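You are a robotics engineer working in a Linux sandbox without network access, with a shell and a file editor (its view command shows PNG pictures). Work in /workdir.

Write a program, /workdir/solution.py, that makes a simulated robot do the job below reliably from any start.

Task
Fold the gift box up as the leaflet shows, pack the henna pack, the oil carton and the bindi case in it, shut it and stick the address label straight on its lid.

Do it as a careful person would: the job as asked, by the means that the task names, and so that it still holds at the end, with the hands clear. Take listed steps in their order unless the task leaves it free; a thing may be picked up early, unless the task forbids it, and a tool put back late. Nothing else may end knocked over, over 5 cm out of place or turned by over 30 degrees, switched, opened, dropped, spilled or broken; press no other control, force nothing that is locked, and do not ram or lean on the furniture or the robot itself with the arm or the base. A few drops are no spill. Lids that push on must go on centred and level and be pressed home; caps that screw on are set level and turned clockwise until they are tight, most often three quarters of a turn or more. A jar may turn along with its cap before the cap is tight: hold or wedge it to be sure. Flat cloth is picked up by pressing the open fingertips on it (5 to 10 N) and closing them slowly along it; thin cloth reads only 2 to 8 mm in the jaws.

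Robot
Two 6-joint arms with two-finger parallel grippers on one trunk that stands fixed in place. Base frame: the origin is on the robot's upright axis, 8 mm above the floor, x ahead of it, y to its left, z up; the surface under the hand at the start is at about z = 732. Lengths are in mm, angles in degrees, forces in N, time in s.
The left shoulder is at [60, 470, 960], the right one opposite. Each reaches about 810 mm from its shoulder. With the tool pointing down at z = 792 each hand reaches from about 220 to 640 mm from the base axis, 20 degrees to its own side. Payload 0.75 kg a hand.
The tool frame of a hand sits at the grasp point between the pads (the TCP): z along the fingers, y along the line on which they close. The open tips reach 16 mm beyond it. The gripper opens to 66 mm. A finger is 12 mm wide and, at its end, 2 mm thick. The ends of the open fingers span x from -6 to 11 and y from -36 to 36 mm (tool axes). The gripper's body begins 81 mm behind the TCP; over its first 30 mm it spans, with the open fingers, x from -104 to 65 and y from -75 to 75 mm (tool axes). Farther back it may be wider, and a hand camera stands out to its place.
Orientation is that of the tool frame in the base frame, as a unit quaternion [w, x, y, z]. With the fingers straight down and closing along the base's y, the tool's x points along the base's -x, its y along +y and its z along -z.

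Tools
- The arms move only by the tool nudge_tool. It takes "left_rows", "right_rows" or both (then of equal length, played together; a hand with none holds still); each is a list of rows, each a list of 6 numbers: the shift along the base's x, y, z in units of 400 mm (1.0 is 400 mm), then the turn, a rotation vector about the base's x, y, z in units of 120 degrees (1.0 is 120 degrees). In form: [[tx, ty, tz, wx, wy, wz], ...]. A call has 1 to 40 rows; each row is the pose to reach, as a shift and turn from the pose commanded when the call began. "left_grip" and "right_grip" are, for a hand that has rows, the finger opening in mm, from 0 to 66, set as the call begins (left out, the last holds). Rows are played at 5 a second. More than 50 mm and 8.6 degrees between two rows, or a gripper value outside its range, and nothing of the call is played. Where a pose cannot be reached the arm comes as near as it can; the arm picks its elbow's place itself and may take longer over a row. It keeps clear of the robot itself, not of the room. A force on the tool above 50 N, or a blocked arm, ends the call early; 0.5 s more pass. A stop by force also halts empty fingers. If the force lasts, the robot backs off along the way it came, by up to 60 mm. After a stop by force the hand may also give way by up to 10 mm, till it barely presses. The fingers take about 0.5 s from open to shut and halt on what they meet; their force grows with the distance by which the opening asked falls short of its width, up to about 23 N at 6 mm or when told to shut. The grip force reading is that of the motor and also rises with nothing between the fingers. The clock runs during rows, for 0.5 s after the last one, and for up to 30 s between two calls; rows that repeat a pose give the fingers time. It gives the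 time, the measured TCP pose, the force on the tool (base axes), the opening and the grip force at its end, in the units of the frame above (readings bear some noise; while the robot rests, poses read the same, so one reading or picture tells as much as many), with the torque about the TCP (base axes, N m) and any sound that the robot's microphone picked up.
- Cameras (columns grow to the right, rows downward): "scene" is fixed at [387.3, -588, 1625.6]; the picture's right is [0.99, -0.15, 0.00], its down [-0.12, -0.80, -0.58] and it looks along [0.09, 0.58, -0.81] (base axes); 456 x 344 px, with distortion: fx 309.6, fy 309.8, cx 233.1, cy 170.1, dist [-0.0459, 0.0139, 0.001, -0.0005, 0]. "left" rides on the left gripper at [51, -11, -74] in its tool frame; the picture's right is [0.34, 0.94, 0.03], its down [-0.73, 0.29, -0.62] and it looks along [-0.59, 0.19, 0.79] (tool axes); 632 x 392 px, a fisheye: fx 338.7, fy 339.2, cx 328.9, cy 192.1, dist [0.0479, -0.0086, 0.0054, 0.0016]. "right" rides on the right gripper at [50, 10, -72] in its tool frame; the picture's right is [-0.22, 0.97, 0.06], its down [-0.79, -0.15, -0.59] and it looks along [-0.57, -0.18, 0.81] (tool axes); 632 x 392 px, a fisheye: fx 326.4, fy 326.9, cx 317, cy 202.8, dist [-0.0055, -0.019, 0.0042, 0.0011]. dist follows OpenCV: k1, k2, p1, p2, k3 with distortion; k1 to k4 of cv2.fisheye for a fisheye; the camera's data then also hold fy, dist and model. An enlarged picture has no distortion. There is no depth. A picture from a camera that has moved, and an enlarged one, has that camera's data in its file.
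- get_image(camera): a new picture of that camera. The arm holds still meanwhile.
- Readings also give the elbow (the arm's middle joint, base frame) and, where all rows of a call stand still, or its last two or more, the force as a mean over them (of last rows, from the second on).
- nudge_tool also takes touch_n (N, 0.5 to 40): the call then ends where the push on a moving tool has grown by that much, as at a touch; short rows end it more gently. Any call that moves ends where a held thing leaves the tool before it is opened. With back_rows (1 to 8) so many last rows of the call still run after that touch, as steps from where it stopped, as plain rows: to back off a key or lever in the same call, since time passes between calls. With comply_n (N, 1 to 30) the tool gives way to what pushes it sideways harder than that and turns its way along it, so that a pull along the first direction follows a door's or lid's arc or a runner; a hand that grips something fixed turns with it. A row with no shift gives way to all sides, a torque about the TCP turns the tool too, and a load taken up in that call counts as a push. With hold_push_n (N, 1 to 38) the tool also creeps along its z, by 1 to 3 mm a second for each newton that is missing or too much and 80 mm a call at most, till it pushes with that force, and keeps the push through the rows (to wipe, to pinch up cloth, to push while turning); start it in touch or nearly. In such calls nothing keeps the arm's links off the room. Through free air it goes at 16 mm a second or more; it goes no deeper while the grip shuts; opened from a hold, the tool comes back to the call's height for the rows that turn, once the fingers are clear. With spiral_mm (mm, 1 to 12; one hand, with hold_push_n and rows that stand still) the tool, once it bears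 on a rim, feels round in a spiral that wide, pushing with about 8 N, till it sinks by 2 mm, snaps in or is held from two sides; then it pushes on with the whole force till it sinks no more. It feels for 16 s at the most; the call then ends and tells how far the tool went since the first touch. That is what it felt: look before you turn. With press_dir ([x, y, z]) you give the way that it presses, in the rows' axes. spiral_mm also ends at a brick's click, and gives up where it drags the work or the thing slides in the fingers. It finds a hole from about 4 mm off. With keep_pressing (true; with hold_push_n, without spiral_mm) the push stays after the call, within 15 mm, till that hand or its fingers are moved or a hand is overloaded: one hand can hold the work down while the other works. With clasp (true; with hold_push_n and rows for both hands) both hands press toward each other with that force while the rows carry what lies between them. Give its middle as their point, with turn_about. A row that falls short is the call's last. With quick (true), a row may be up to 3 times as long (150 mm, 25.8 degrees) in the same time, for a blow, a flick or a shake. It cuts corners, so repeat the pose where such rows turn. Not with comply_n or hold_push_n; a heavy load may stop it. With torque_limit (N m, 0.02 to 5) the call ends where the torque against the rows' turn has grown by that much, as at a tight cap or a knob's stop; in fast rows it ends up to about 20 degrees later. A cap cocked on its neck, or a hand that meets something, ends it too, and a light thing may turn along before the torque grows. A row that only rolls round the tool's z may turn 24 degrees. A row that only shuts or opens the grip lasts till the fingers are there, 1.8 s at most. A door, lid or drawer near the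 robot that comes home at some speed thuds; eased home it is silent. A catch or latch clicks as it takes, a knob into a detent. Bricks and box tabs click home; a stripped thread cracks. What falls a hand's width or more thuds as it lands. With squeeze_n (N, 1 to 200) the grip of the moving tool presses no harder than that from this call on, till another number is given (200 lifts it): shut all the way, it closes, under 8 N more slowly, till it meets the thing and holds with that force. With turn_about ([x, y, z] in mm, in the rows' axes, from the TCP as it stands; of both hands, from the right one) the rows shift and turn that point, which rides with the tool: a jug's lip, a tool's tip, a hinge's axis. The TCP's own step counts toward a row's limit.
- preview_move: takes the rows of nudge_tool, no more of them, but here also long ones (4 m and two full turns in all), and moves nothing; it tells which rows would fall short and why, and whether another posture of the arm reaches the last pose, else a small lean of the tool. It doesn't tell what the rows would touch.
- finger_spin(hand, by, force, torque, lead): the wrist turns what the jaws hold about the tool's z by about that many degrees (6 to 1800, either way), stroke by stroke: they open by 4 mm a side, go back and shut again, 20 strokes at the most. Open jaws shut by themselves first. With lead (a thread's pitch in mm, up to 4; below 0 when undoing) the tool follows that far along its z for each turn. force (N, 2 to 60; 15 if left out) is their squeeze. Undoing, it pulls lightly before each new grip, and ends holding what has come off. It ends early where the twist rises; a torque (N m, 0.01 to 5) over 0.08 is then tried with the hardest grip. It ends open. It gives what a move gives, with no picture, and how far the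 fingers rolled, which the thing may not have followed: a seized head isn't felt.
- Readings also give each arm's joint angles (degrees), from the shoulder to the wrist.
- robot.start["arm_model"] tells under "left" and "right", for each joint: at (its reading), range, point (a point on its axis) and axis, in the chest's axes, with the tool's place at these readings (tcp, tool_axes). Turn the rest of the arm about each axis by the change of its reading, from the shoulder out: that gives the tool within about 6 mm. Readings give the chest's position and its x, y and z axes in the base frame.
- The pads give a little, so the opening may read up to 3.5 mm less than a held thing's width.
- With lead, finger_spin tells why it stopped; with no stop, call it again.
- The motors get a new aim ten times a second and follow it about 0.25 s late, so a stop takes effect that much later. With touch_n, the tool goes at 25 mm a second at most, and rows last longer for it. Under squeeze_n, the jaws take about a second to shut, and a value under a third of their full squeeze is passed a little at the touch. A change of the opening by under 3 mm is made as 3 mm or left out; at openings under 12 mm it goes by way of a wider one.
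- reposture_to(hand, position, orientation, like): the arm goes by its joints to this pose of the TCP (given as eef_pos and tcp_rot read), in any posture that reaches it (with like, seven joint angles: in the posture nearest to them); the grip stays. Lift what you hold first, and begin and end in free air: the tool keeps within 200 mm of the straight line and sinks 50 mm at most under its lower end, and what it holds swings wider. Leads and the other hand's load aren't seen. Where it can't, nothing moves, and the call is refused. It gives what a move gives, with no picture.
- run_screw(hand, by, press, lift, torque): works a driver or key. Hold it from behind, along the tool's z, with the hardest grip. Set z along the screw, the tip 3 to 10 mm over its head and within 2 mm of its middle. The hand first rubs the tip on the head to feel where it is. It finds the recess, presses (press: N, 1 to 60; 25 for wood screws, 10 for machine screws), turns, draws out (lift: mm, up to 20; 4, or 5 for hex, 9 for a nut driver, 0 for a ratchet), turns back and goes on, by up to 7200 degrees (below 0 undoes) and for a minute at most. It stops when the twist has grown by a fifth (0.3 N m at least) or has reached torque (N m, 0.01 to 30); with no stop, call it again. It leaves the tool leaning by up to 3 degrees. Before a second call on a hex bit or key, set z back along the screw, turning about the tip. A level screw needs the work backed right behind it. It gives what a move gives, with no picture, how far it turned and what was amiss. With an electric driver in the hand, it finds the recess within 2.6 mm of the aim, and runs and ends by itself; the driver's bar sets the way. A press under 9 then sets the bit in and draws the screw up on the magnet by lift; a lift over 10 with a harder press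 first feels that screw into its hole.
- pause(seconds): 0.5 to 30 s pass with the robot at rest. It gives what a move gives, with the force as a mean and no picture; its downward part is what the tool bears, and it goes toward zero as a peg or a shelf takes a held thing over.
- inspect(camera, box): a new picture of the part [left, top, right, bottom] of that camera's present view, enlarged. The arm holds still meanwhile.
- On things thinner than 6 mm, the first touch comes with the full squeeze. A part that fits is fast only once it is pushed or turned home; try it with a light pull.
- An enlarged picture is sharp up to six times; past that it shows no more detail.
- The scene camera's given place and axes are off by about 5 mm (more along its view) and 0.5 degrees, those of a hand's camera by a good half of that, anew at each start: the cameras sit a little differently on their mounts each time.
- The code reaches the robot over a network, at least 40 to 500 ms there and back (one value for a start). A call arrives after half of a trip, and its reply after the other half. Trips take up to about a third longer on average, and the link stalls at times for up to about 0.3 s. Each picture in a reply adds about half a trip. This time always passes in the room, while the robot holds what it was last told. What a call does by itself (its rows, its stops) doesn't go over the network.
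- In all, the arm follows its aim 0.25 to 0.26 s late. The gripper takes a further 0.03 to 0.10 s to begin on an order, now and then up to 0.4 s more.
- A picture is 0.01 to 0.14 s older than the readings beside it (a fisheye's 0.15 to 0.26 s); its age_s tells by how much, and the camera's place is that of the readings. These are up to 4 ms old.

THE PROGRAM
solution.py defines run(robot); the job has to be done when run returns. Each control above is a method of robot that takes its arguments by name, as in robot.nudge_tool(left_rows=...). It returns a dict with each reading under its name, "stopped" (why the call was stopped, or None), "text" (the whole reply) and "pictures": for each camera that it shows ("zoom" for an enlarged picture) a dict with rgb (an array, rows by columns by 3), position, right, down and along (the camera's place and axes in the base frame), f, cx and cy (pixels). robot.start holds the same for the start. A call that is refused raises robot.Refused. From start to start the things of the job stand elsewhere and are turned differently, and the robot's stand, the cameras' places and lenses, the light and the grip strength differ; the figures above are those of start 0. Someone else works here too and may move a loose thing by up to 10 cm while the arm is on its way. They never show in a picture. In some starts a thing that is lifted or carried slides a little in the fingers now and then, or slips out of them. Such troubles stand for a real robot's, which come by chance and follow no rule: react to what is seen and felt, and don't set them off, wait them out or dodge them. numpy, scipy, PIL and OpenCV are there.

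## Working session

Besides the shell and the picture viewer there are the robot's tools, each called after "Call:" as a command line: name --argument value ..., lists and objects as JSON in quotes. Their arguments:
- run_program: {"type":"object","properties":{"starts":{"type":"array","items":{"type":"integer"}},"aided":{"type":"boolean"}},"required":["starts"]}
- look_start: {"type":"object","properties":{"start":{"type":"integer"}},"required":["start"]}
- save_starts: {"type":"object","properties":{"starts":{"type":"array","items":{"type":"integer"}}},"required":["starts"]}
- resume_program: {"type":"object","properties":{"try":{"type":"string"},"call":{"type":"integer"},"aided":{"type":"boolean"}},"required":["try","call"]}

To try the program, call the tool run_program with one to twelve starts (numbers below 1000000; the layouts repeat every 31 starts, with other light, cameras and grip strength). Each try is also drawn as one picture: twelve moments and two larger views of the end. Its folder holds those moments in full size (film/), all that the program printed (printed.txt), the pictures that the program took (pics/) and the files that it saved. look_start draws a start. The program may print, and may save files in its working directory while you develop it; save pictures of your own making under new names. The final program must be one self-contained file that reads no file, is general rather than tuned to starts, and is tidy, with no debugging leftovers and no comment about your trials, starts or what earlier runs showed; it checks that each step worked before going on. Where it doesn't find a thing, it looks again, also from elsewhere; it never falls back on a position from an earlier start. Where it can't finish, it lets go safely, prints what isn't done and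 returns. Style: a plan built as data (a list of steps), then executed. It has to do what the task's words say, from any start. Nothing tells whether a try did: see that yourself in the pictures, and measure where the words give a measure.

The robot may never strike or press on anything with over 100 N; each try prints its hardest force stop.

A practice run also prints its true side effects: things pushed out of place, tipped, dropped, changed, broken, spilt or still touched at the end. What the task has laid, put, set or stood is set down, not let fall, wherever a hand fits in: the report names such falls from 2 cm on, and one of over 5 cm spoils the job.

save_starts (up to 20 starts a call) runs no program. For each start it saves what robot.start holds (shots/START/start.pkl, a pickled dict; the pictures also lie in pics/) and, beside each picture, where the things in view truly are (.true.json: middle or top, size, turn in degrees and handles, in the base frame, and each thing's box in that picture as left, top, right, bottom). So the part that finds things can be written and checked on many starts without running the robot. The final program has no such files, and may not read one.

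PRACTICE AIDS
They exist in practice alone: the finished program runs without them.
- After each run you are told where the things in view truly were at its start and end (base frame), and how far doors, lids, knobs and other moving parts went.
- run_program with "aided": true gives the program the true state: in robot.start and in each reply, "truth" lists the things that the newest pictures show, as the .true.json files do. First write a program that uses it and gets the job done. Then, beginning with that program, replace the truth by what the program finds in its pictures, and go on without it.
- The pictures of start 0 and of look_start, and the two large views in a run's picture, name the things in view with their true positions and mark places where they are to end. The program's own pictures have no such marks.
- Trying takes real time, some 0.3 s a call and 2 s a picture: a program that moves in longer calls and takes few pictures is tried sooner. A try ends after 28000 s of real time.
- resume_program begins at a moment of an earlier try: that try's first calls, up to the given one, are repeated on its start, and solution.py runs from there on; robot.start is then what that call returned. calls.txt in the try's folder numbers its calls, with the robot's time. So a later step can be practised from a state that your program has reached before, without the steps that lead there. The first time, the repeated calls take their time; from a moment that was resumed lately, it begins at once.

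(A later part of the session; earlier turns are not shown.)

```bash
cd /workdir && cat src/10_geometry.py src/20_motion.py
```

```text
"""Fold a roll-end gift box, pack three gifts in it, shut it and label its lid.

Lengths are in mm and angles in degrees. A pose is a pair (position, rotation matrix).
The box frame has its origin on the table under the middle of the box's floor,
x from the front wall to the back wall, y to the left and z up.
"""
import cv2
import numpy as np
from scipy import ndimage as ndi
from scipy.optimize import least_squares
from scipy.spatial.transform import Rotation

HANDS = ("left", "right")
SIDE = {"left": 1.0, "right": -1.0}
OTHER = {"left": "right", "right": "left"}


class Failed(Exception):
    """A step did not work and cannot be mended."""


# ---------------------------------------------------------------- geometry

def vec(*values):
    return np.array(values, float)


def unit(v):
    return v / np.linalg.norm(v, axis=-1, keepdims=True)


def cos(angle):
    return np.cos(np.radians(angle))


def sin(angle):
    return np.sin(np.radians(angle))


def atan2(y, x):
    return np.degrees(np.arctan2(y, x))


def acos(c):
    return np.degrees(np.arccos(np.clip(c, -1, 1)))


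def wrap(angle, period=360.0):
    return (angle + period / 2) % period - period / 2


def rx(a):
    return np.array([[1, 0, 0], [0, cos(a), -sin(a)], [0, sin(a), cos(a)]])


def ry(a):
    return np.array([[cos(a), 0, sin(a)], [0, 1, 0], [-sin(a), 0, cos(a)]])


def rz(a):
    return np.array([[cos(a), -sin(a), 0], [sin(a), cos(a), 0], [0, 0, 1]])


def turn_of(matrix):
    return Rotation.from_matrix(matrix).as_rotvec(degrees=True)


def matrix_of(turn):
    return Rotation.from_rotvec(turn, degrees=True).as_matrix()


def compose(a, b):
    return a[0] + a[1] @ b[0], a[1] @ b[1]


def invert(a):
    return -a[1].T @ a[0], a[1].T


def apply(pose, points):
    return np.asarray(points, float) @ pose[1].T + pose[0]


def blend(a, b, share):
    return a[0] + share * (b[0] - a[0]), matrix_of(share * turn_of(b[1] @ a[1].T)) @ a[1]


def yaw_of(pose):
    return atan2(pose[1][1, 0], pose[1][0, 0])


UP = vec(0, 0, 1)
DOWN = ry(180)

# ---------------------------------------------------------------- arm kinematics

UPPER_ARM, FOREARM, WRIST_TO_TCP, ELBOW_CRANK = 305.94, 300.0, 199.8, 11.31
TCP_TO_TIP = 16.0
JOINT_LOW = vec(-170, -100, 22, -170, 8, -170)
JOINT_HIGH = vec(170, 68, 174, 170, 123, 170)


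def shoulder(hand):
    return vec(60, 470 * SIDE[hand], 960)


def chain(hand, q):
    """The TCP pose, and a point on each joint's axis and that axis."""
    s = -SIDE[hand]
    waist = rz(s * q[0])
    fore = waist @ ry(q[1] + q[2])
    rolled = fore @ rz(s * q[3])
    tool = rolled @ ry(q[4]) @ rz(s * q[5])
    root = shoulder(hand)
    elbow = root + waist @ ry(q[1] + ELBOW_CRANK)[:, 2] * UPPER_ARM
    wrist = elbow + fore[:, 2] * FOREARM
    points = np.array([root, root, elbow, wrist, wrist, wrist])
    axes = np.array([s * UP, waist[:, 1], waist[:, 1], s * fore[:, 2], rolled[:, 1], s * tool[:, 2]])
    return (wrist + tool[:, 2] * WRIST_TO_TCP, tool), points, axes


def forward(hand, q):
    return chain(hand, q)[0]


def inverse(hand, pose):
    """Joint angles, elbow up, for a TCP pose."""
    s = -SIDE[hand]
    w = pose[0] - pose[1][:, 2] * WRIST_TO_TCP - shoulder(hand)
    bearing, reach = atan2(w[1], w[0]), np.linalg.norm(w)
    lift = acos((UPPER_ARM ** 2 + reach ** 2 - FOREARM ** 2) / (2 * UPPER_ARM * reach))
    bend = acos((reach ** 2 - UPPER_ARM ** 2 - FOREARM ** 2) / (2 * UPPER_ARM * FOREARM))
    upper = atan2(np.hypot(w[0], w[1]), w[2]) - lift - ELBOW_CRANK
    elbow = bend + ELBOW_CRANK
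    m = (rz(bearing) @ ry(upper + elbow)).T @ pose[1]
    return vec(s * bearing, upper, elbow, s * atan2(m[1, 2], m[0, 2]), acos(m[2, 2]), s * atan2(m[2, 1], -m[2, 0]))


def gravity_load(hand, q):
    """Rough torque of the arm's own weight on each joint, in N m."""
    (_, tool), points, axes = chain(hand, q)
    root, elbow, wrist = points[0], points[2], points[3]
    links = ((0.8, root + 0.7 * (elbow - root), 2), (0.75, elbow + 0.6 * (wrist - elbow), 3),
             (0.9, wrist + tool @ vec(-12, 0, 90), 6))
    load = np.zeros(6)
    for mass, centre, n in links:
        lever = centre - points[:n]
        load[:n] += 0.00981 * mass * (lever[:, 0] * axes[:n, 1] - lever[:, 1] * axes[:n, 0])
    return load


def read_pose(reply, hand):
    w, x, y, z = reply[hand + "_tcp_rot"]
    return vec(*reply[hand + "_eef_pos"]), Rotation.from_quat([x, y, z, w]).as_matrix()


# ---------------------------------------------------------------- motion

class Arm:
    """One arm: where its fingertips truly are, and what to command to get them somewhere."""

    SAG = vec(0, -0.15, -0.13, -0.55, -0.4, 0)
    FRICTION = vec(0.28, 0.7, 0.38, 0.1, 0.1, 0.3)
    COMPLIANCE = vec(0.6, 0.21, 0.26, 0.85, 0.5, 1.5)
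    push = np.zeros(3)
    lead = np.zeros(6)

    def __init__(self, hand, reply):
        self.hand = hand
        self.offset, self.flex, self.shift = np.zeros(6), np.zeros(6), np.zeros(3)
        self.sag, self.friction = self.SAG.copy(), self.FRICTION.copy()
        self.heading = np.zeros(6)
        self.history = []
        self.read(reply)
        self.aim = self.q.copy()
        self.command = forward(hand, self.motor_angles(self.q, self.heading))[0], DOWN

    def read(self, reply):
        self.q = inverse(self.hand, read_pose(reply, self.hand))
        self.width = reply[self.hand + "_width"]

    def tip_at(self, q):
        p, r = forward(self.hand, q + self.offset + self.flex * gravity_load(self.hand, q))
        return p + self.shift + TCP_TO_TIP * r[:, 2], r

    @property
    def tip(self):
        return self.tip_at(self.q)

    @property
    def goal(self):
        return self.tip_at(self.aim)

    def joints_for(self, tip):
        q = inverse(self.hand, (tip[0] - self.shift - TCP_TO_TIP * tip[1][:, 2], tip[1])) - self.offset
        return q - self.flex * gravity_load(self.hand, q - self.flex * gravity_load(self.hand, q))

    def reaches(self, tip):
        q = self.joints_for(tip)
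        return bool(np.all(q > JOINT_LOW) and np.all(q < JOINT_HIGH))

    def motor_angles(self, q, heading):
        return q + self.sag * gravity_load(self.hand, q) + self.friction * heading

    def rows_for(self, steps):
        """Rows that lead the joints by their sag, their friction and the push wanted at each pose."""
        origin, rows = self.command, []
        for tip, self.push in steps:
            q = self.joints_for(tip)
            _, points, axes = chain(self.hand, q)
            lead = self.COMPLIANCE * np.sum(np.cross(tip[0] - points, self.push) * axes, 1) / 1000
            self.heading = np.clip(self.heading + (q + lead - self.aim - self.lead) / 0.1, -1, 1)
            self.aim, self.lead = q, lead
            self.command = forward(self.hand, self.motor_angles(q, self.heading) + lead)
            rows.append(np.r_[(self.command[0] - origin[0]) / 400, turn_of(self.command[1] @ origin[1].T) / 120].tolist())
        return rows

    def remember(self):
        self.history.append((self.command, self.q, self.heading, gravity_load(self.hand, self.q)))

    def learn_servo(self):
        """Fit sag, friction and the command's zero to the moves remembered in free air."""
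        spread = np.r_[[6.0] * 3, [0.3] * 3, 0.001, 0.02, 0.02, 0.1, 0.1, 0.001, 0.3 * self.FRICTION]

        def misfit(x):
            errors = [inverse(self.hand, (p + x[:3], r @ matrix_of(x[3:6]))) - q
                      - (self.SAG + x[6:12]) * load - (self.FRICTION + x[12:]) * heading
                      for (p, r), q, heading, load in self.history]
            return np.r_[(np.array(errors) / vec(0.08, 0.2, 0.2, 0.2, 0.2, 0.2)).ravel(), x / spread]

        x = least_squares(misfit, np.zeros(18), loss="soft_l1", max_nfev=8).x
        self.command = self.command[0] + x[:3], self.command[1] @ matrix_of(x[3:6])
        self.sag, self.friction = self.SAG + x[6:12], self.FRICTION + x[12:]
        self.history = []


class Rig:
    """Both arms and the cameras."""

    def __init__(self, robot):
        self.robot = robot
        self.reply = robot.start
        self.arms = {hand: Arm(hand, robot.start) for hand in HANDS}
        self.mounts = {hand: compose(invert(self.arms[hand].tip), camera_pose(robot.start["pictures"][hand]))
                       for hand in HANDS}

    def move(self, paths, speed=100.0, grips=None, dwell=0, **options):
        """Lead the fingertips through (position, rotation[, push]) at `speed` mm/s; two paths go in step."""
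        legs = max(len(path) for path in paths.values())
        tips = {hand: [(self.arms[hand].goal, self.arms[hand].push)] for hand in paths}
        for leg in range(legs):
            ends = {}
            for hand, path in paths.items():
                position, rotation, push = (*path[min(leg, len(path) - 1)], np.zeros(3))[:3]
                ends[hand] = *tips[hand][-1], (position, rotation), push
            count = max(max(np.linalg.norm(b[0] - a[0]) / min(speed / 5, 32), np.linalg.norm(g - f) / 5,
                            np.linalg.norm(turn_of(b[1] @ a[1].T)) / min(speed / 10, 5.5)) for a, f, b, g in ends.values())
            count = max(1, int(np.ceil(count - 1e-3)))
            for hand, (a, f, b, g) in ends.items():
                tips[hand] += [(blend(a, b, t), f + t * (g - f)) for t in np.arange(1, count + 1) / count]
        tips = {hand: poses[1:] + poses[-1:] * dwell for hand, poses in tips.items()}
        for hand, poses in tips.items():
            if not all(self.arms[hand].reaches(pose) for pose, _ in poses):
                raise Failed(f"the {hand} hand cannot reach along its path")
        heard = ""
        for first in range(0, len(next(iter(tips.values()))), 40):
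            call = {hand + "_rows": self.arms[hand].rows_for(poses[first:first + 40]) for hand, poses in tips.items()}
            call.update({hand + "_grip": float(width) for hand, width in (grips or {}).items()})
            heard += self.play(dict(call, **options))
            grips = None
        return heard

    def play(self, call):
        self.reply = self.robot.nudge_tool(**call)
        for arm in self.arms.values():
            arm.read(self.reply)
        if self.reply["stopped"] or "out of reach" in self.reply["text"]:
            raise Failed("a move ended early")
        return self.reply["text"]

    def grip(self, hand, width, **options):
        self.move({hand: [(*self.arms[hand].goal, self.arms[hand].push)]}, grips={hand: width}, dwell=3, **options)
        return self.arms[hand].width

    def look(self, camera):
        picture = self.robot.get_image(camera=camera)["pictures"][camera]
        pose = compose(self.arms[camera].tip, self.mounts[camera]) if camera in HANDS else camera_pose(picture)
        return View(picture, pose)
```

```bash
cd /workdir && cat src/50_job.py src/35_model.py
```

```text
# ---------------------------------------------------------------- moves in the box's frame

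MIRROR = {"left": np.eye(3), "right": np.diag([1.0, -1, 1])}
NO_PUSH = (0, 0, 0)


def attitude(back=0.0, out=0.0, roll=0.0):
    """A left hand that leans toward the box's front and to its own side.

    At roll 0 it closes along y, at roll -90 along x with its camera on the outer side.
    """
    return matrix_of([-out, -back, 0]) @ rz(roll) @ DOWN


def at(point, rotation, finger=(0, 0, 0), push=NO_PUSH):
    """The waypoint that puts a spot on the fingertips at a point, pushing there."""
    return vec(*point) - rotation @ vec(*finger), rotation, vec(*push)


def sweep(first, last, step=10.0):
    return np.linspace(first, last, int(np.ceil(abs(last - first) / step)) + 1)


class Hinge:
    """A crease through a point; its panel points one way when flat and another when folded square."""

    def __init__(self, point, flat, square=(0, 0, 1)):
        self.point, self.flat, self.square = vec(*point), vec(*flat), vec(*square)

    def along(self, angle):
        return self.flat * cos(angle) + self.square * sin(angle)

    def onward(self, angle):
        return self.along(angle + 90)

    def behind(self, angle, radius, depth=CARD / 2):
        return self.point + radius * self.along(angle) - depth * self.onward(angle)


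class Job:
    """The robot at work. Waypoints are written for the left hand and mirrored for the right one."""

    def __init__(self, rig):
        self.rig, self.arms = rig, rig.arms
        self.box = None
        self.angles = {}

    def placed(self, hand, waypoint):
        m, (position, rotation, push) = MIRROR[hand], waypoint
        return *compose(self.box, (m @ position, m @ rotation @ m)), self.box[1] @ m @ push

    def move(self, hand, path, speed=100.0, grip=None, dwell=0, **options):
        return self.rig.move({hand: [self.placed(hand, waypoint) for waypoint in path]}, speed,
                             None if grip is None else {hand: grip}, dwell, **options)

    def where(self, hand, finger=(0, 0, 0)):
        m = MIRROR[hand]
        return m @ apply(compose(invert(self.box), self.arms[hand].tip), m @ vec(*finger))

    def wait(self, seconds):
        self.rig.robot.pause(seconds=seconds)

    def rise(self, hand, height, out=0.0):
        m = MIRROR[hand]
        position, rotation = compose(invert(self.box), self.arms[hand].goal)
        position, rotation = m @ position, m @ rotation @ m
        if position[2] < height:
            self.move(hand, [at(position, rotation), at((position[0], position[1] + out, height), rotation)], 120)

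    def stand_by(self, hand, roll=-90):
        self.rise(hand, 75)
        self.move(hand, [at((-15, 175, 125), attitude(10, 20, roll))], 150)

    def pin(self, hand, x, y, spread=0, lean=45, over=90, force=30.0):
        """Hold the box down with the fingertips."""
        r, edge = attitude(out=lean, roll=-90), (10, 0, 0)
        self.rise(hand, over)
        self.move(hand, [at((x, y, over), r, edge), at((x, y, 12), r, edge)], 150, grip=spread)
        self.move(hand, [at((x, y, CARD), r, edge), at((x, y, CARD), r, edge, (0, 0, -force))], 30)

    def pry(self, hand, hinge, radius, inward, r, finger, angle, preloads, effort):
        """Start a flat panel's fold by the friction of one fingertip on its cut edge."""
        edge, inward = hinge.behind(0, radius), vec(*inward)
        outside = edge - 4 * inward
        self.move(hand, [at(outside + 90 * UP, r, finger), at(outside + 8 * UP, r, finger)], 150, grip=66)
        self.move(hand, [at(outside, r, finger), at(outside, r, finger, -6 * UP)], 25)
        edge[2] = self.where(hand, finger)[2]
        for _ in range(4):
            self.move(hand, [at(edge, r, finger, share * preloads[0] * inward - down * UP)
                             for share, down in ((0, 6), (0.5, 7), (1, 6), (1, 5), (1, 4), (1, 3))], 15)
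            given = (self.where(hand, finger) - edge) @ inward
            log('  set', self.where(hand, finger) - edge)  # DEV
            if given < 0.5:
                break
            edge = edge + (given + 0.5) * inward
        hinge.point += edge - hinge.behind(0, radius)
        axis, path = np.cross(hinge.flat, hinge.square), [at(edge, r, finger, preloads[0] * inward - down * UP) for down in (2, 1)]
        for share in np.linspace(0, 1, int(angle / 2.5)):
            a = angle * (0.3 * share + 0.7 * share ** 2)
            preload = np.interp(a, (30, angle), preloads) * matrix_of(a * axis) @ inward
            path.append(at(hinge.behind(a, radius), r, finger, preload + effort * np.tanh(a / 15) * hinge.onward(a)))
        self.move(hand, path, 80, dwell=6)
        log('  miss', self.where(hand, finger) - hinge.behind(angle, radius))  # DEV

    def lift(self, hand, hinge, radius, inward, side, corner, stages):
        """Raise a panel by its side edge: pry it off the table, then wrap the pad round that edge."""
        inward = vec(*inward)

        def wrapped(angle, wrap_angle, slant):
            along, onward = hinge.along(min(angle, 90)), hinge.onward(min(angle, 90))
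            y = -side * (inward * cos(wrap_angle) + onward * sin(wrap_angle))
            z = -along * cos(slant) - (onward * cos(wrap_angle) - inward * sin(wrap_angle)) * sin(slant)
            return np.column_stack([np.cross(y, z), y, z])

        tip, pad = (corner, 33 * side, 0), (2, 33 * side, -13)
        r = wrapped(0, 8, stages[0][2] + stages[0][0])
        self.pry(hand, hinge, radius, inward, r, tip, 38, (7, 6), 1.3)
        first, clear = stages[0][0], -8 * inward
        self.move(hand, [at(hinge.behind(30, radius) + clear, r, tip),
                         at(hinge.behind(first, radius) + clear, wrapped(*stages[0][:3]), pad)], 100)
        path = []
        for a in sweep(first, stages[-1][0], 8):
            _, wrap_angle, slant, preload = (np.interp(a, np.array(stages)[:, 0], column) for column in zip(*stages))
            path.append(at(hinge.behind(a, radius), wrapped(a, wrap_angle, slant), pad, preload * inward + 1.3 * hinge.onward(a)))
        self.move(hand, path[:1], 25)
        self.move(hand, path[1:], 80)

    def fold_front(self, hand):
        self.pin(OTHER[hand], 15, 55, 50)
        hinge, r, finger = Hinge((-51.6, 32, CARD / 2), (-1, 0, 0)), attitude(back=7, roll=-90), (2, -33, 0)
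        self.pry(hand, hinge, 52.1, (1, 0, 0), r, finger, 72, (11, 4), 3.8)
        self.move(hand, [at(hinge.behind(54, 54), r, finger), at(hinge.behind(47, 66), r, finger)], 60)
        self.pin(OTHER[hand], 45, 70, 66, over=15)
        finger = 8, -33, 0
        path = [at(hinge.behind(12, 62), attitude(14, 5, -90), finger)]
        path += [at(hinge.behind(a, 44), attitude(max(0, 14 - a / 8), min(22, 5 + a / 4), -90), finger,
                    min(4.5, a / 15) * hinge.onward(a)) for a in sweep(15, 140)]
        self.move(hand, path, 60)
        self.wait(10)
        r = attitude(0, 22, -90)
        self.move(hand, [at(hinge.behind(a, 46), r, finger, max(0, a - 100) / 10 * hinge.onward(a)) for a in sweep(125, 60)]
                  + [at((-80, 45, 80), r, finger)], 80)
        self.angles["front"] = 78

    def fold_back(self, hand):
        self.pin(OTHER[hand], -9, 70, 26, 52, over=10, force=34)
        stages = (7, 14, 113, 5), (30, 25, 90, 4), (60, 42, 58, 3), (75, 58, 46, 2), (90, 75, 36, 2), (118, 80, 34, 1.5)
        self.lift(hand, Hinge((51.6, 72, CARD / 2), (1, 0, 0)), 163, (0, -1, 0), 1, 10, stages)
        self.wait(8)
        hinge, r = Hinge((51.6, 58, CARD / 2), (1, 0, 0)), attitude(0, 32, -90)
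        self.move(hand, [at(hinge.behind(a, 156), r, (10, 33, 0)) for a in sweep(110, 50)], 120)
        checkpoint('back1')  # DEV
        self.pin(OTHER[hand], -8, 152, 26, 30, over=12)
        self.move(hand, [at(hinge.behind(a, 156), r, (10, 25, 0), 1.3 * hinge.onward(a)) for a in sweep(50, 147)], 90, grip=50)
        draw(self, 'b', F=78, B=138, lid=11)  # DEV
        self.wait(10)
        self.move(hand, [at(hinge.behind(a, 156), r, (10, 25, 0)) for a in sweep(135, 72)] + [at((75, 130, 200), r)], 120)
        self.angles["back"] = 78

    def fold_ear(self, hand, wall):
        s = 1 if wall == "back" else -1
        upright = Hinge((s * 51.6, 85, CARD / 2), (s, 0, 0))
        angle = self.angles[wall]
        hinge = Hinge(upright.behind(angle, 17, 0), (0, 1, 0), upright.onward(angle))

        def spot(a, effort=0.0, radius=32):
            r = attitude(0, np.interp(a, (0, 145), (30, 55) if s > 0 else (20, 40)), -90)
            return at(hinge.behind(a, radius, 5), r, push=effort * hinge.onward(a))

        first = spot(-32, radius=40)
        self.move(hand, [at(first[0] + (0, 25, 70), first[1]), at(first[0] + (0, 0, 4), first[1])], 150, grip=0)
        self.move(hand, [spot(a, 1.7) for a in sweep(0, 145, 15)], 70)
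        draw(self, 'e', F=78, B=78, **{'Lbe' if s > 0 else 'Lfe': 145})  # DEV
        self.wait(3)
        last = spot(45, radius=45)
        self.move(hand, [spot(110), spot(80), last, at(last[0] + (0, 30, 60), last[1])], 100)

    def raise_side(self, hand):
        stages = (10, 16, 80, 5), (30, 28, 65, 4), (60, 30, 36, 3), (80, 28, 16, 3)
        self.lift(hand, Hinge((-44, 88.3, CARD / 2), (0, 1, 0)), 94, (1, 0, 0), -1, 2, stages)
        self.wait(4)
        self.move(hand, [at((-56, 135, 80), attitude(12, 0, -120), (0, -33, 0)), at((-35, 140, 130), attitude(8, 0, -120))], 120)

    def square_walls(self, hand):
        """Draw the front and back walls upright by pressing on their ears."""
        r, finger = attitude(0, 66, -90), (13.6, 0, -26)
        self.rise(hand, 80)
        self.move(hand, [at((-15, 115, 90), r, finger), at((0, 90, 66), r, finger)], 120, grip=58)
        self.move(hand, [at((0, 89, 53), r, finger), at((0, 89, 52), r, finger, -18 * UP)], 25)
        for width, z in ((48, 53), (38, 52), (28, 50), (18, 48), (12, 47), (6, 46)):
            self.move(hand, [at((0, 88, z), r, finger, -18 * UP)], 25, grip=width, dwell=1)
        snap('ears', cams=[hand, 'scene'])  # DEV

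    def lock_side(self, hand):
        r, finger = attitude(14, 0, -180), (0, 26, 0)
        outer, top = Hinge((-3, 88.3, CARD / 2), (0, 1, 0)), Hinge((-3, 85, 56), (0, 0, 1), (0, -1, 0))
        self.move(hand, [at((-3, 188, 115), r, finger), at(outer.behind(33, 116), r, finger)], 150, grip=52)
        self.move(hand, [at(outer.behind(a, 98, 5), r, finger) for a in sweep(38, 90)]
                  + [at(top.behind(a, 42 - a / 30, 3), r, finger, 2 * top.onward(min(a, 90))) for a in sweep(10, 120)], 60)
        for width, z in ((42, 32), (35, 27), (28, 22), (20, 18), (13, 17)):
            self.move(hand, [at((-3, 90.5, z), r, (0, -width / 2, 0), -2 * UP)], 25, grip=width)
        self.move(hand, [at((-3, 85, 17), r)], 25, grip=0, dwell=5)
        snap('pinch', cams=[hand, OTHER[hand]])  # DEV
        self.rig.grip(hand, 30)


# ---------------------------------------------------------------- the box as hinged panels

def both_halves(half):
    return half + [(x, -y) for x, y in half[::-1]]


def list_panels():
    """Name: (parent, a point on its crease, the way it lies from there when flat, its flat outline)."""
    ear = [(54.3, 85), (101.6, 85), (100, 106.7), (85.9, 131.4), (58.3, 131.4), (54.3, 127.4)]
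    wing = [(105.8, 77), (108.8, 88.5), (118, 100), (133, 111.8), (148.5, 120), (181.5, 120), (196.1, 77)]
    panels = {
        "floor": (None, None, None, both_halves([(-51.6, 88.3), (51.6, 88.3)])),
        "front": ("floor", (-51.6, 0), (-1, 0), both_halves([(-94.2, 3), (-98.5, 8.4), (-103.7, 10), (-103.7, 85), (-51.6, 85)])),
        "back": ("floor", (51.6, 0), (1, 0), both_halves([(51.6, 85), (104.6, 85)])),
        "lid": ("back", (104.6, 0), (1, 0), both_halves([(104.6, 77), (202.6, 77)])),
        "flap": ("lid", (202.6, 0), (1, 0), both_halves([(202.6, 72), (229, 72), (236.5, 70), (242.8, 65.3), (247.2, 59), (249.2, 51.7)]))}
    for side, s in SIDE.items():
        for name, parent, y, outline in (
                ("front ear", "front", 85, [(-x, y) for x, y in ear]),
                ("back ear", "back", 85, ear),
                ("wing", "lid", 77, wing),
                ("outer", "floor", 88.3, [(-52.3, 88.3), (52.3, 88.3), (52.3, 141.4), (-52.3, 141.4)]),
                ("top", side + " outer", 141.4, [(-48.4, 141.4), (48.4, 141.4), (48, 147.9), (-48, 147.9)]),
                ("inner", side + " top", 147.9, [(-48, 147.9), (48, 147.9), (45.4, 197.5), (-45.4, 197.5)])):
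            panels[f"{side} {name}"] = parent, (0, s * y), (0, s), [(x, s * y) for x, y in outline]
    return panels


PANELS = list_panels()


def panel_poses(angles):
    """For each panel, the pose that takes it from the flat blank to its place in the box's frame."""
    poses = {"floor": (np.zeros(3), np.eye(3))}
    for name, (parent, point, flat, _) in list(PANELS.items())[1:]:
        turn, pivot = matrix_of(angles.get(name, 0.0) * vec(flat[1], -flat[0], 0)), vec(*point, CARD / 2)
        poses[name] = compose(poses[parent], (pivot - turn @ pivot, turn))
    return poses
```

```bash
cd /workdir && cat src/30_vision.py src/40_calibrate.py
```

```text
# ---------------------------------------------------------------- pictures

def camera_pose(picture):
    axes = np.array([picture["right"], picture["down"], picture["along"]], float).T
    return vec(*picture["position"]), Rotation.from_matrix(axes).as_matrix()


def sample(image, pixels):
    """Image values at pixels; NaN outside the picture."""
    grid = pixels.astype(np.float32).reshape(len(pixels), -1, 2)
    values = cv2.remap(image, grid[..., 0], grid[..., 1], cv2.INTER_LINEAR,
                       borderMode=cv2.BORDER_CONSTANT, borderValue=(np.nan,) * 4)
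    return values.reshape(pixels.shape[:-1] + image.shape[2:])


class View:
    """A picture with its lens and the camera's pose."""

    def __init__(self, picture, pose):
        self.lens = {key: value for key, value in picture.items() if key != "rgb"}
        self.rgb = np.asarray(picture["rgb"], np.uint8)
        self.pose = pose

    def pixels(self, points):
        """Pixels of points given in the camera's frame."""
        lens = self.lens
        x, y, z = np.moveaxis(points, -1, 0)
        if lens.get("model") == "fisheye":
            radius = np.hypot(x, y) + 1e-9
            angle = np.arctan2(radius, z)
            gain = angle * np.polyval([*lens["dist"][::-1], 1], angle ** 2) / radius
            x, y = x * gain, y * gain
        else:
            x, y = x / np.maximum(z, 1e-3), y / np.maximum(z, 1e-3)
            if "dist" in lens:
                k1, k2, p1, p2, k3 = lens["dist"]
                r2 = x * x + y * y
                gain = np.polyval([k3, k2, k1, 1], r2)
                x, y = (x * gain + 2 * p1 * x * y + p2 * (r2 + 2 * x * x),
                        y * gain + p1 * (r2 + 2 * y * y) + 2 * p2 * x * y)
        return np.stack([lens["cx"] + lens["f"] * x, lens["cy"] + lens.get("fy", lens["f"]) * y], -1)

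    def project(self, points):
        return self.pixels(apply(invert(self.pose), points))

    def smooth(self):
        return cv2.GaussianBlur(self.rgb.astype(np.float32), (0, 0), 0.7)

    def dark(self):
        """Where the robot's own black parts fill the picture."""
        value = self.smooth().max(-1)
        dark = value < 0.42 * np.percentile(value, 75)
        return ndi.binary_dilation(ndi.binary_opening(dark, iterations=2), iterations=3)

    def pinkness(self):
        """High on the card, lower on the table, NaN on the robot."""
        pink = np.log(self.smooth() + 12) @ np.float32([0.3, -1, 0.7])
        pink[self.dark()] = np.nan
        return pink


def edge_points(polygon, step=4.0, shortest=5.0, trim=1.5):
    """Points along a flat polygon's sides, and the outward normals there."""
    polygon = np.asarray(polygon, float)
    following = np.roll(polygon, -1, 0)
    winding = np.sign(np.sum(polygon[:, 0] * following[:, 1] - polygon[:, 1] * following[:, 0]))
    points, normals = [], []
    for a, b in zip(polygon, following):
        length = np.linalg.norm(b - a)
        if length >= shortest:
            along, count = (b - a) / length, max(1, int((length - 2 * trim) / step))
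            for s in trim + (np.arange(count) + 0.5) / count * (length - 2 * trim):
                points.append([*(a + along * s), 0])
                normals.append([winding * along[1], -winding * along[0], 0])
    return np.array(points), np.array(normals)


def strongest(response, offsets, reach):
    """For each row, the offset of the highest response, nearer ones preferred, and its height."""
    best = np.clip((response * np.exp(-0.5 * (offsets / reach) ** 2)).argmax(1), 1, len(offsets) - 2)
    before, peak, after = (response[np.arange(len(best)), best + d] for d in (-1, 0, 1))
    fine = np.clip(0.5 * (before - after) / (before - 2 * peak + after - 1e-9), -1, 1)
    return offsets[best] + fine * (offsets[1] - offsets[0]), peak


# ---------------------------------------------------------------- the flat blank

CARD = 3.0
HALF_OUTLINE = [
    (-93.8, 0), (-94.6, 3.8), (-96.7, 7.1), (-100, 9.2), (-103.7, 10), (-103.7, 85), (-101.6, 85), (-100, 106.7),
    (-85.9, 131.4), (-58.3, 131.4), (-54.3, 127.4), (-52.3, 127.4), (-52.3, 141.4), (-48.4, 141.4), (-45.4, 197.5),
    (-8, 197.5), (-7, 200.2), (7, 200.2), (8, 197.5), (45.4, 197.5), (48.4, 141.4), (52.3, 141.4), (52.3, 127.4),
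    (54.3, 127.4), (58.3, 131.4), (85.9, 131.4), (100, 106.7), (101.6, 85), (103.5, 85), (103.5, 77), (105.8, 77),
    (108.8, 88.5), (118, 100), (133, 111.8), (148.5, 120), (181.5, 120), (196.1, 77), (203, 77), (203, 72), (229, 72),
    (236.5, 70), (242.8, 65.3), (247.2, 59), (249.2, 51.7), (249.2, 0)]
OUTLINE = np.array(HALF_OUTLINE + [(x, -y) for x, y in HALF_OUTLINE[-2:0:-1]])


def search_blank(view, height):
    """Rough pose of the flat blank anywhere on the table."""
    cell, half = 4.0, 75
    xs, ys = np.arange(-150, 950, cell), np.arange(-650, 650, cell)
    ground = np.stack([*np.meshgrid(xs, ys, indexing="ij"), np.full((len(xs), len(ys)), height)], -1)
    pink = sample(view.pinkness(), view.project(ground))
    slopes = np.nan_to_num(np.stack([ndi.gaussian_filter(pink, 0.7, order=o, truncate=2) for o in ((1, 0), (0, 1))], -1))
    slopes /= np.linalg.norm(slopes, axis=-1, keepdims=True) + 0.02
    slopes = cv2.GaussianBlur(slopes.astype(np.float32), (0, 0), 2.0)
    points, normals = edge_points(OUTLINE)
    found = []
    for yaw in range(-60, 61, 3):
        template = np.zeros((2 * half + 1, 2 * half + 1, 2), np.float32)
        cells = np.round((points @ rz(yaw).T)[:, :2] / cell).astype(int) + half
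        np.add.at(template, tuple(cells.T), -(normals @ rz(yaw).T)[:, :2])
        _, score, _, (j, i) = cv2.minMaxLoc(cv2.matchTemplate(slopes, template, cv2.TM_CCORR))
        found.append((score, xs[i + half], ys[j + half], yaw))
    _, x, y, yaw = max(found)
    return vec(x, y, height), rz(yaw)


def fit_blank(view, guess, reaches=(30, 20, 12, 7, 4, 3)):
    """The flat blank's pose in the camera's frame, and how many outline points agree with it."""
    pink = view.pinkness()
    points, normals = edge_points(OUTLINE)
    points[:, 2] = CARD
    pose = compose(invert(view.pose), guess)
    for reach in reaches:
        seen = apply(pose, points)
        pixels = view.pixels(seen)
        along = unit(view.pixels(apply(pose, points + 0.5 * np.cross(UP, normals))) - pixels)
        out = np.c_[-along[:, 1], along[:, 0]]
        offsets = np.arange(-reach - 3, reach + 3.01, 0.5)
        profiles = sample(pink, pixels[:, None] + out[:, None] * offsets[:, None])
        drop = -ndi.gaussian_filter1d(profiles, 1.6 if reach < 10 else 3, axis=1, order=1, truncate=2.5)
        shift, strength = strongest(np.nan_to_num(drop)[:, 5:-5], offsets[5:-5], reach)
        if np.sum(strength > 0) < 30:
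            return pose, 0
        use = strength > 0.4 * np.percentile(strength[strength > 0], 70)
        target, out, seen = (pixels + out * shift[:, None])[use], out[use], seen[use]
        centre = seen.mean(0)

        def nudge(x):
            return centre + x[3:] - matrix_of(x[:3]) @ centre, matrix_of(x[:3])

        fit = least_squares(lambda x: np.sum((view.pixels(apply(nudge(x), seen)) - target) * out, 1),
                            np.zeros(6), loss="cauchy", f_scale=max(0.4, reach / 8), max_nfev=20)
        pose = compose(nudge(fit.x), pose)
    return pose, int(np.sum(np.abs(fit.fun) < 0.8))


# ---------------------------------------------------------------- calibration

NOMINAL_TABLE = 740.0
# Bearing from the shoulder, lean along it, lean across it, roll, and the camera's distance from the blank.
CALIBRATION_VIEWS = [(0, 0, 0, -50, 300), (0, -30, 0, -70, 230), (0, -35, -25, -30, 210), (0, 5, -20, -20, 230),
                     (0, 10, 0, 15, 200), (0, -30, 0, 0, 200), (0, -25, 25, 35, 230), (0, -5, 25, -20, 200),
                     (0, -20, 15, -95, 220), (0, -15, -15, -120, 240)]


def viewpoint(rig, hand, target, rotation, distance):
    """The fingertip pose from which the hand's camera sees a point, clear of the fingers."""
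    position, axes = rig.mounts[hand]
    ray = unit(axes @ vec(0, -0.2, 1))
    return target - rotation @ (position + distance * ray), rotation


def find_blank(rig):
    """Look for the flat blank from above, with either hand and from several places."""
    for hand, x, y in (("right", 310, -80), ("left", 310, 120), ("right", 360, -200), ("left", 380, 60)):
        rig.move({hand: [(vec(x, y, 1020), ry(10) @ DOWN)], OTHER[hand]: [rest_pose(OTHER[hand])]}, 160)
        view = rig.look(hand)
        seen, agreeing = fit_blank(view, search_blank(view, NOMINAL_TABLE))
        if agreeing > 110:
            position = compose(view.pose, seen)
            return position[0], rz(yaw_of(position))
    raise Failed("the flat box is nowhere to be seen")


def rest_pose(hand):
    return vec(330, 380 * SIDE[hand], 1000), rz(-20 * SIDE[hand]) @ DOWN


def survey_blank(rig, hand, blank):
    """See the blank from many postures: a list of (joint angles, the blank's pose in the camera)."""
    arm, s, shots = rig.arms[hand], -SIDE[hand], []
    target = apply(blank, vec(55, 0, 0))
    bearing = atan2(*(target - shoulder(hand))[1::-1])
    for swing, lean, tilt, roll, distance in CALIBRATION_VIEWS:
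        for extra in range(0, 40, 5):
            rotation = rz(bearing + s * swing) @ ry(lean - extra) @ rx(s * tilt) @ rz(s * roll) @ DOWN
            position, _ = viewpoint(rig, hand, target, rotation, distance)
            position[2] = max(position[2], blank[0][2] + 110)
            position[0] += max(0, 260 - (position - 215 * rotation[:, 2])[0], 260 - position[0])
            if arm.joints_for((position, rotation))[2] > 45:
                break
        rig.move({hand: [(position, rotation)]}, 150, dwell=1)
        arm.remember()
        view = rig.look(hand)
        seen, agreeing = fit_blank(view, blank)
        if agreeing < 100:
            seen, agreeing = fit_blank(view, search_blank(view, blank[0][2]))
        if agreeing >= 90:
            shots.append((arm.q, seen))
    rig.move({hand: [rest_pose(hand)]}, 160)
    arm.remember()
    return shots


def solve_calibration(rig, shots, blank):
    """Fit both arms' joint errors, their cameras' mounts and the blank's pose to the shots."""
    spread = np.r_[0.7, 0.7, 0.8, 1.5, 2.0, 2.5, 0.001, 0.05, 0.15, 0.3, 0.3, 0.001, [1.5] * 3, [3.0] * 3, [0.3] * 3]
    usual = np.zeros(21)
    usual[8] = 0.15
    mounts = dict(rig.mounts)
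    marks = np.array([[-60, 110, 0], [-60, -110, 0], [180, 0, 0]], float)

    def adopt(x):
        for hand, own in zip(HANDS, x[4:].reshape(2, -1) * spread + usual):
            arm = rig.arms[hand]
            arm.offset, arm.flex, arm.shift = own[:6], own[6:12], own[12:15]
            rig.mounts[hand] = mounts[hand][0] + own[15:18], matrix_of(own[18:]) @ mounts[hand][1]
        return blank[0] + x[:3], rz(x[3]) @ blank[1]

    def errors(x):
        pose, rows = adopt(x), []
        for hand in HANDS:
            for q, seen in shots[hand]:
                points = np.vstack([marks, invert(seen)[0] * 0.6])
                camera = compose(rig.arms[hand].tip_at(q), rig.mounts[hand])
                rows.append((apply(compose(camera, seen), points) - apply(pose, points)).ravel())
        return np.array(rows)

    x = np.zeros(46)
    for scale in (6.0, 1.5):
        x = least_squares(lambda x: np.r_[scale * np.arcsinh(errors(x).ravel() / 0.8 / scale), x[4:]], x, max_nfev=5).x
    misses = np.sqrt(np.mean(errors(x) ** 2, 1))
    return adopt(x), misses


def calibrate(rig):
    blank = find_blank(rig)
    rig.move({hand: [rest_pose(hand)] for hand in HANDS}, 160)
    shots = {hand: survey_blank(rig, hand, blank) for hand in HANDS}
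    blank, misses = solve_calibration(rig, shots, blank)
    log("calibration", [len(s) for s in shots.values()], misses, blank[0], yaw_of(blank))  # DEV
    for arm in rig.arms.values():
        arm.learn_servo()
        log(arm.hand, arm.offset, arm.flex, arm.shift, rig.mounts[arm.hand][0], arm.sag, arm.friction)  # DEV
    return blank
```

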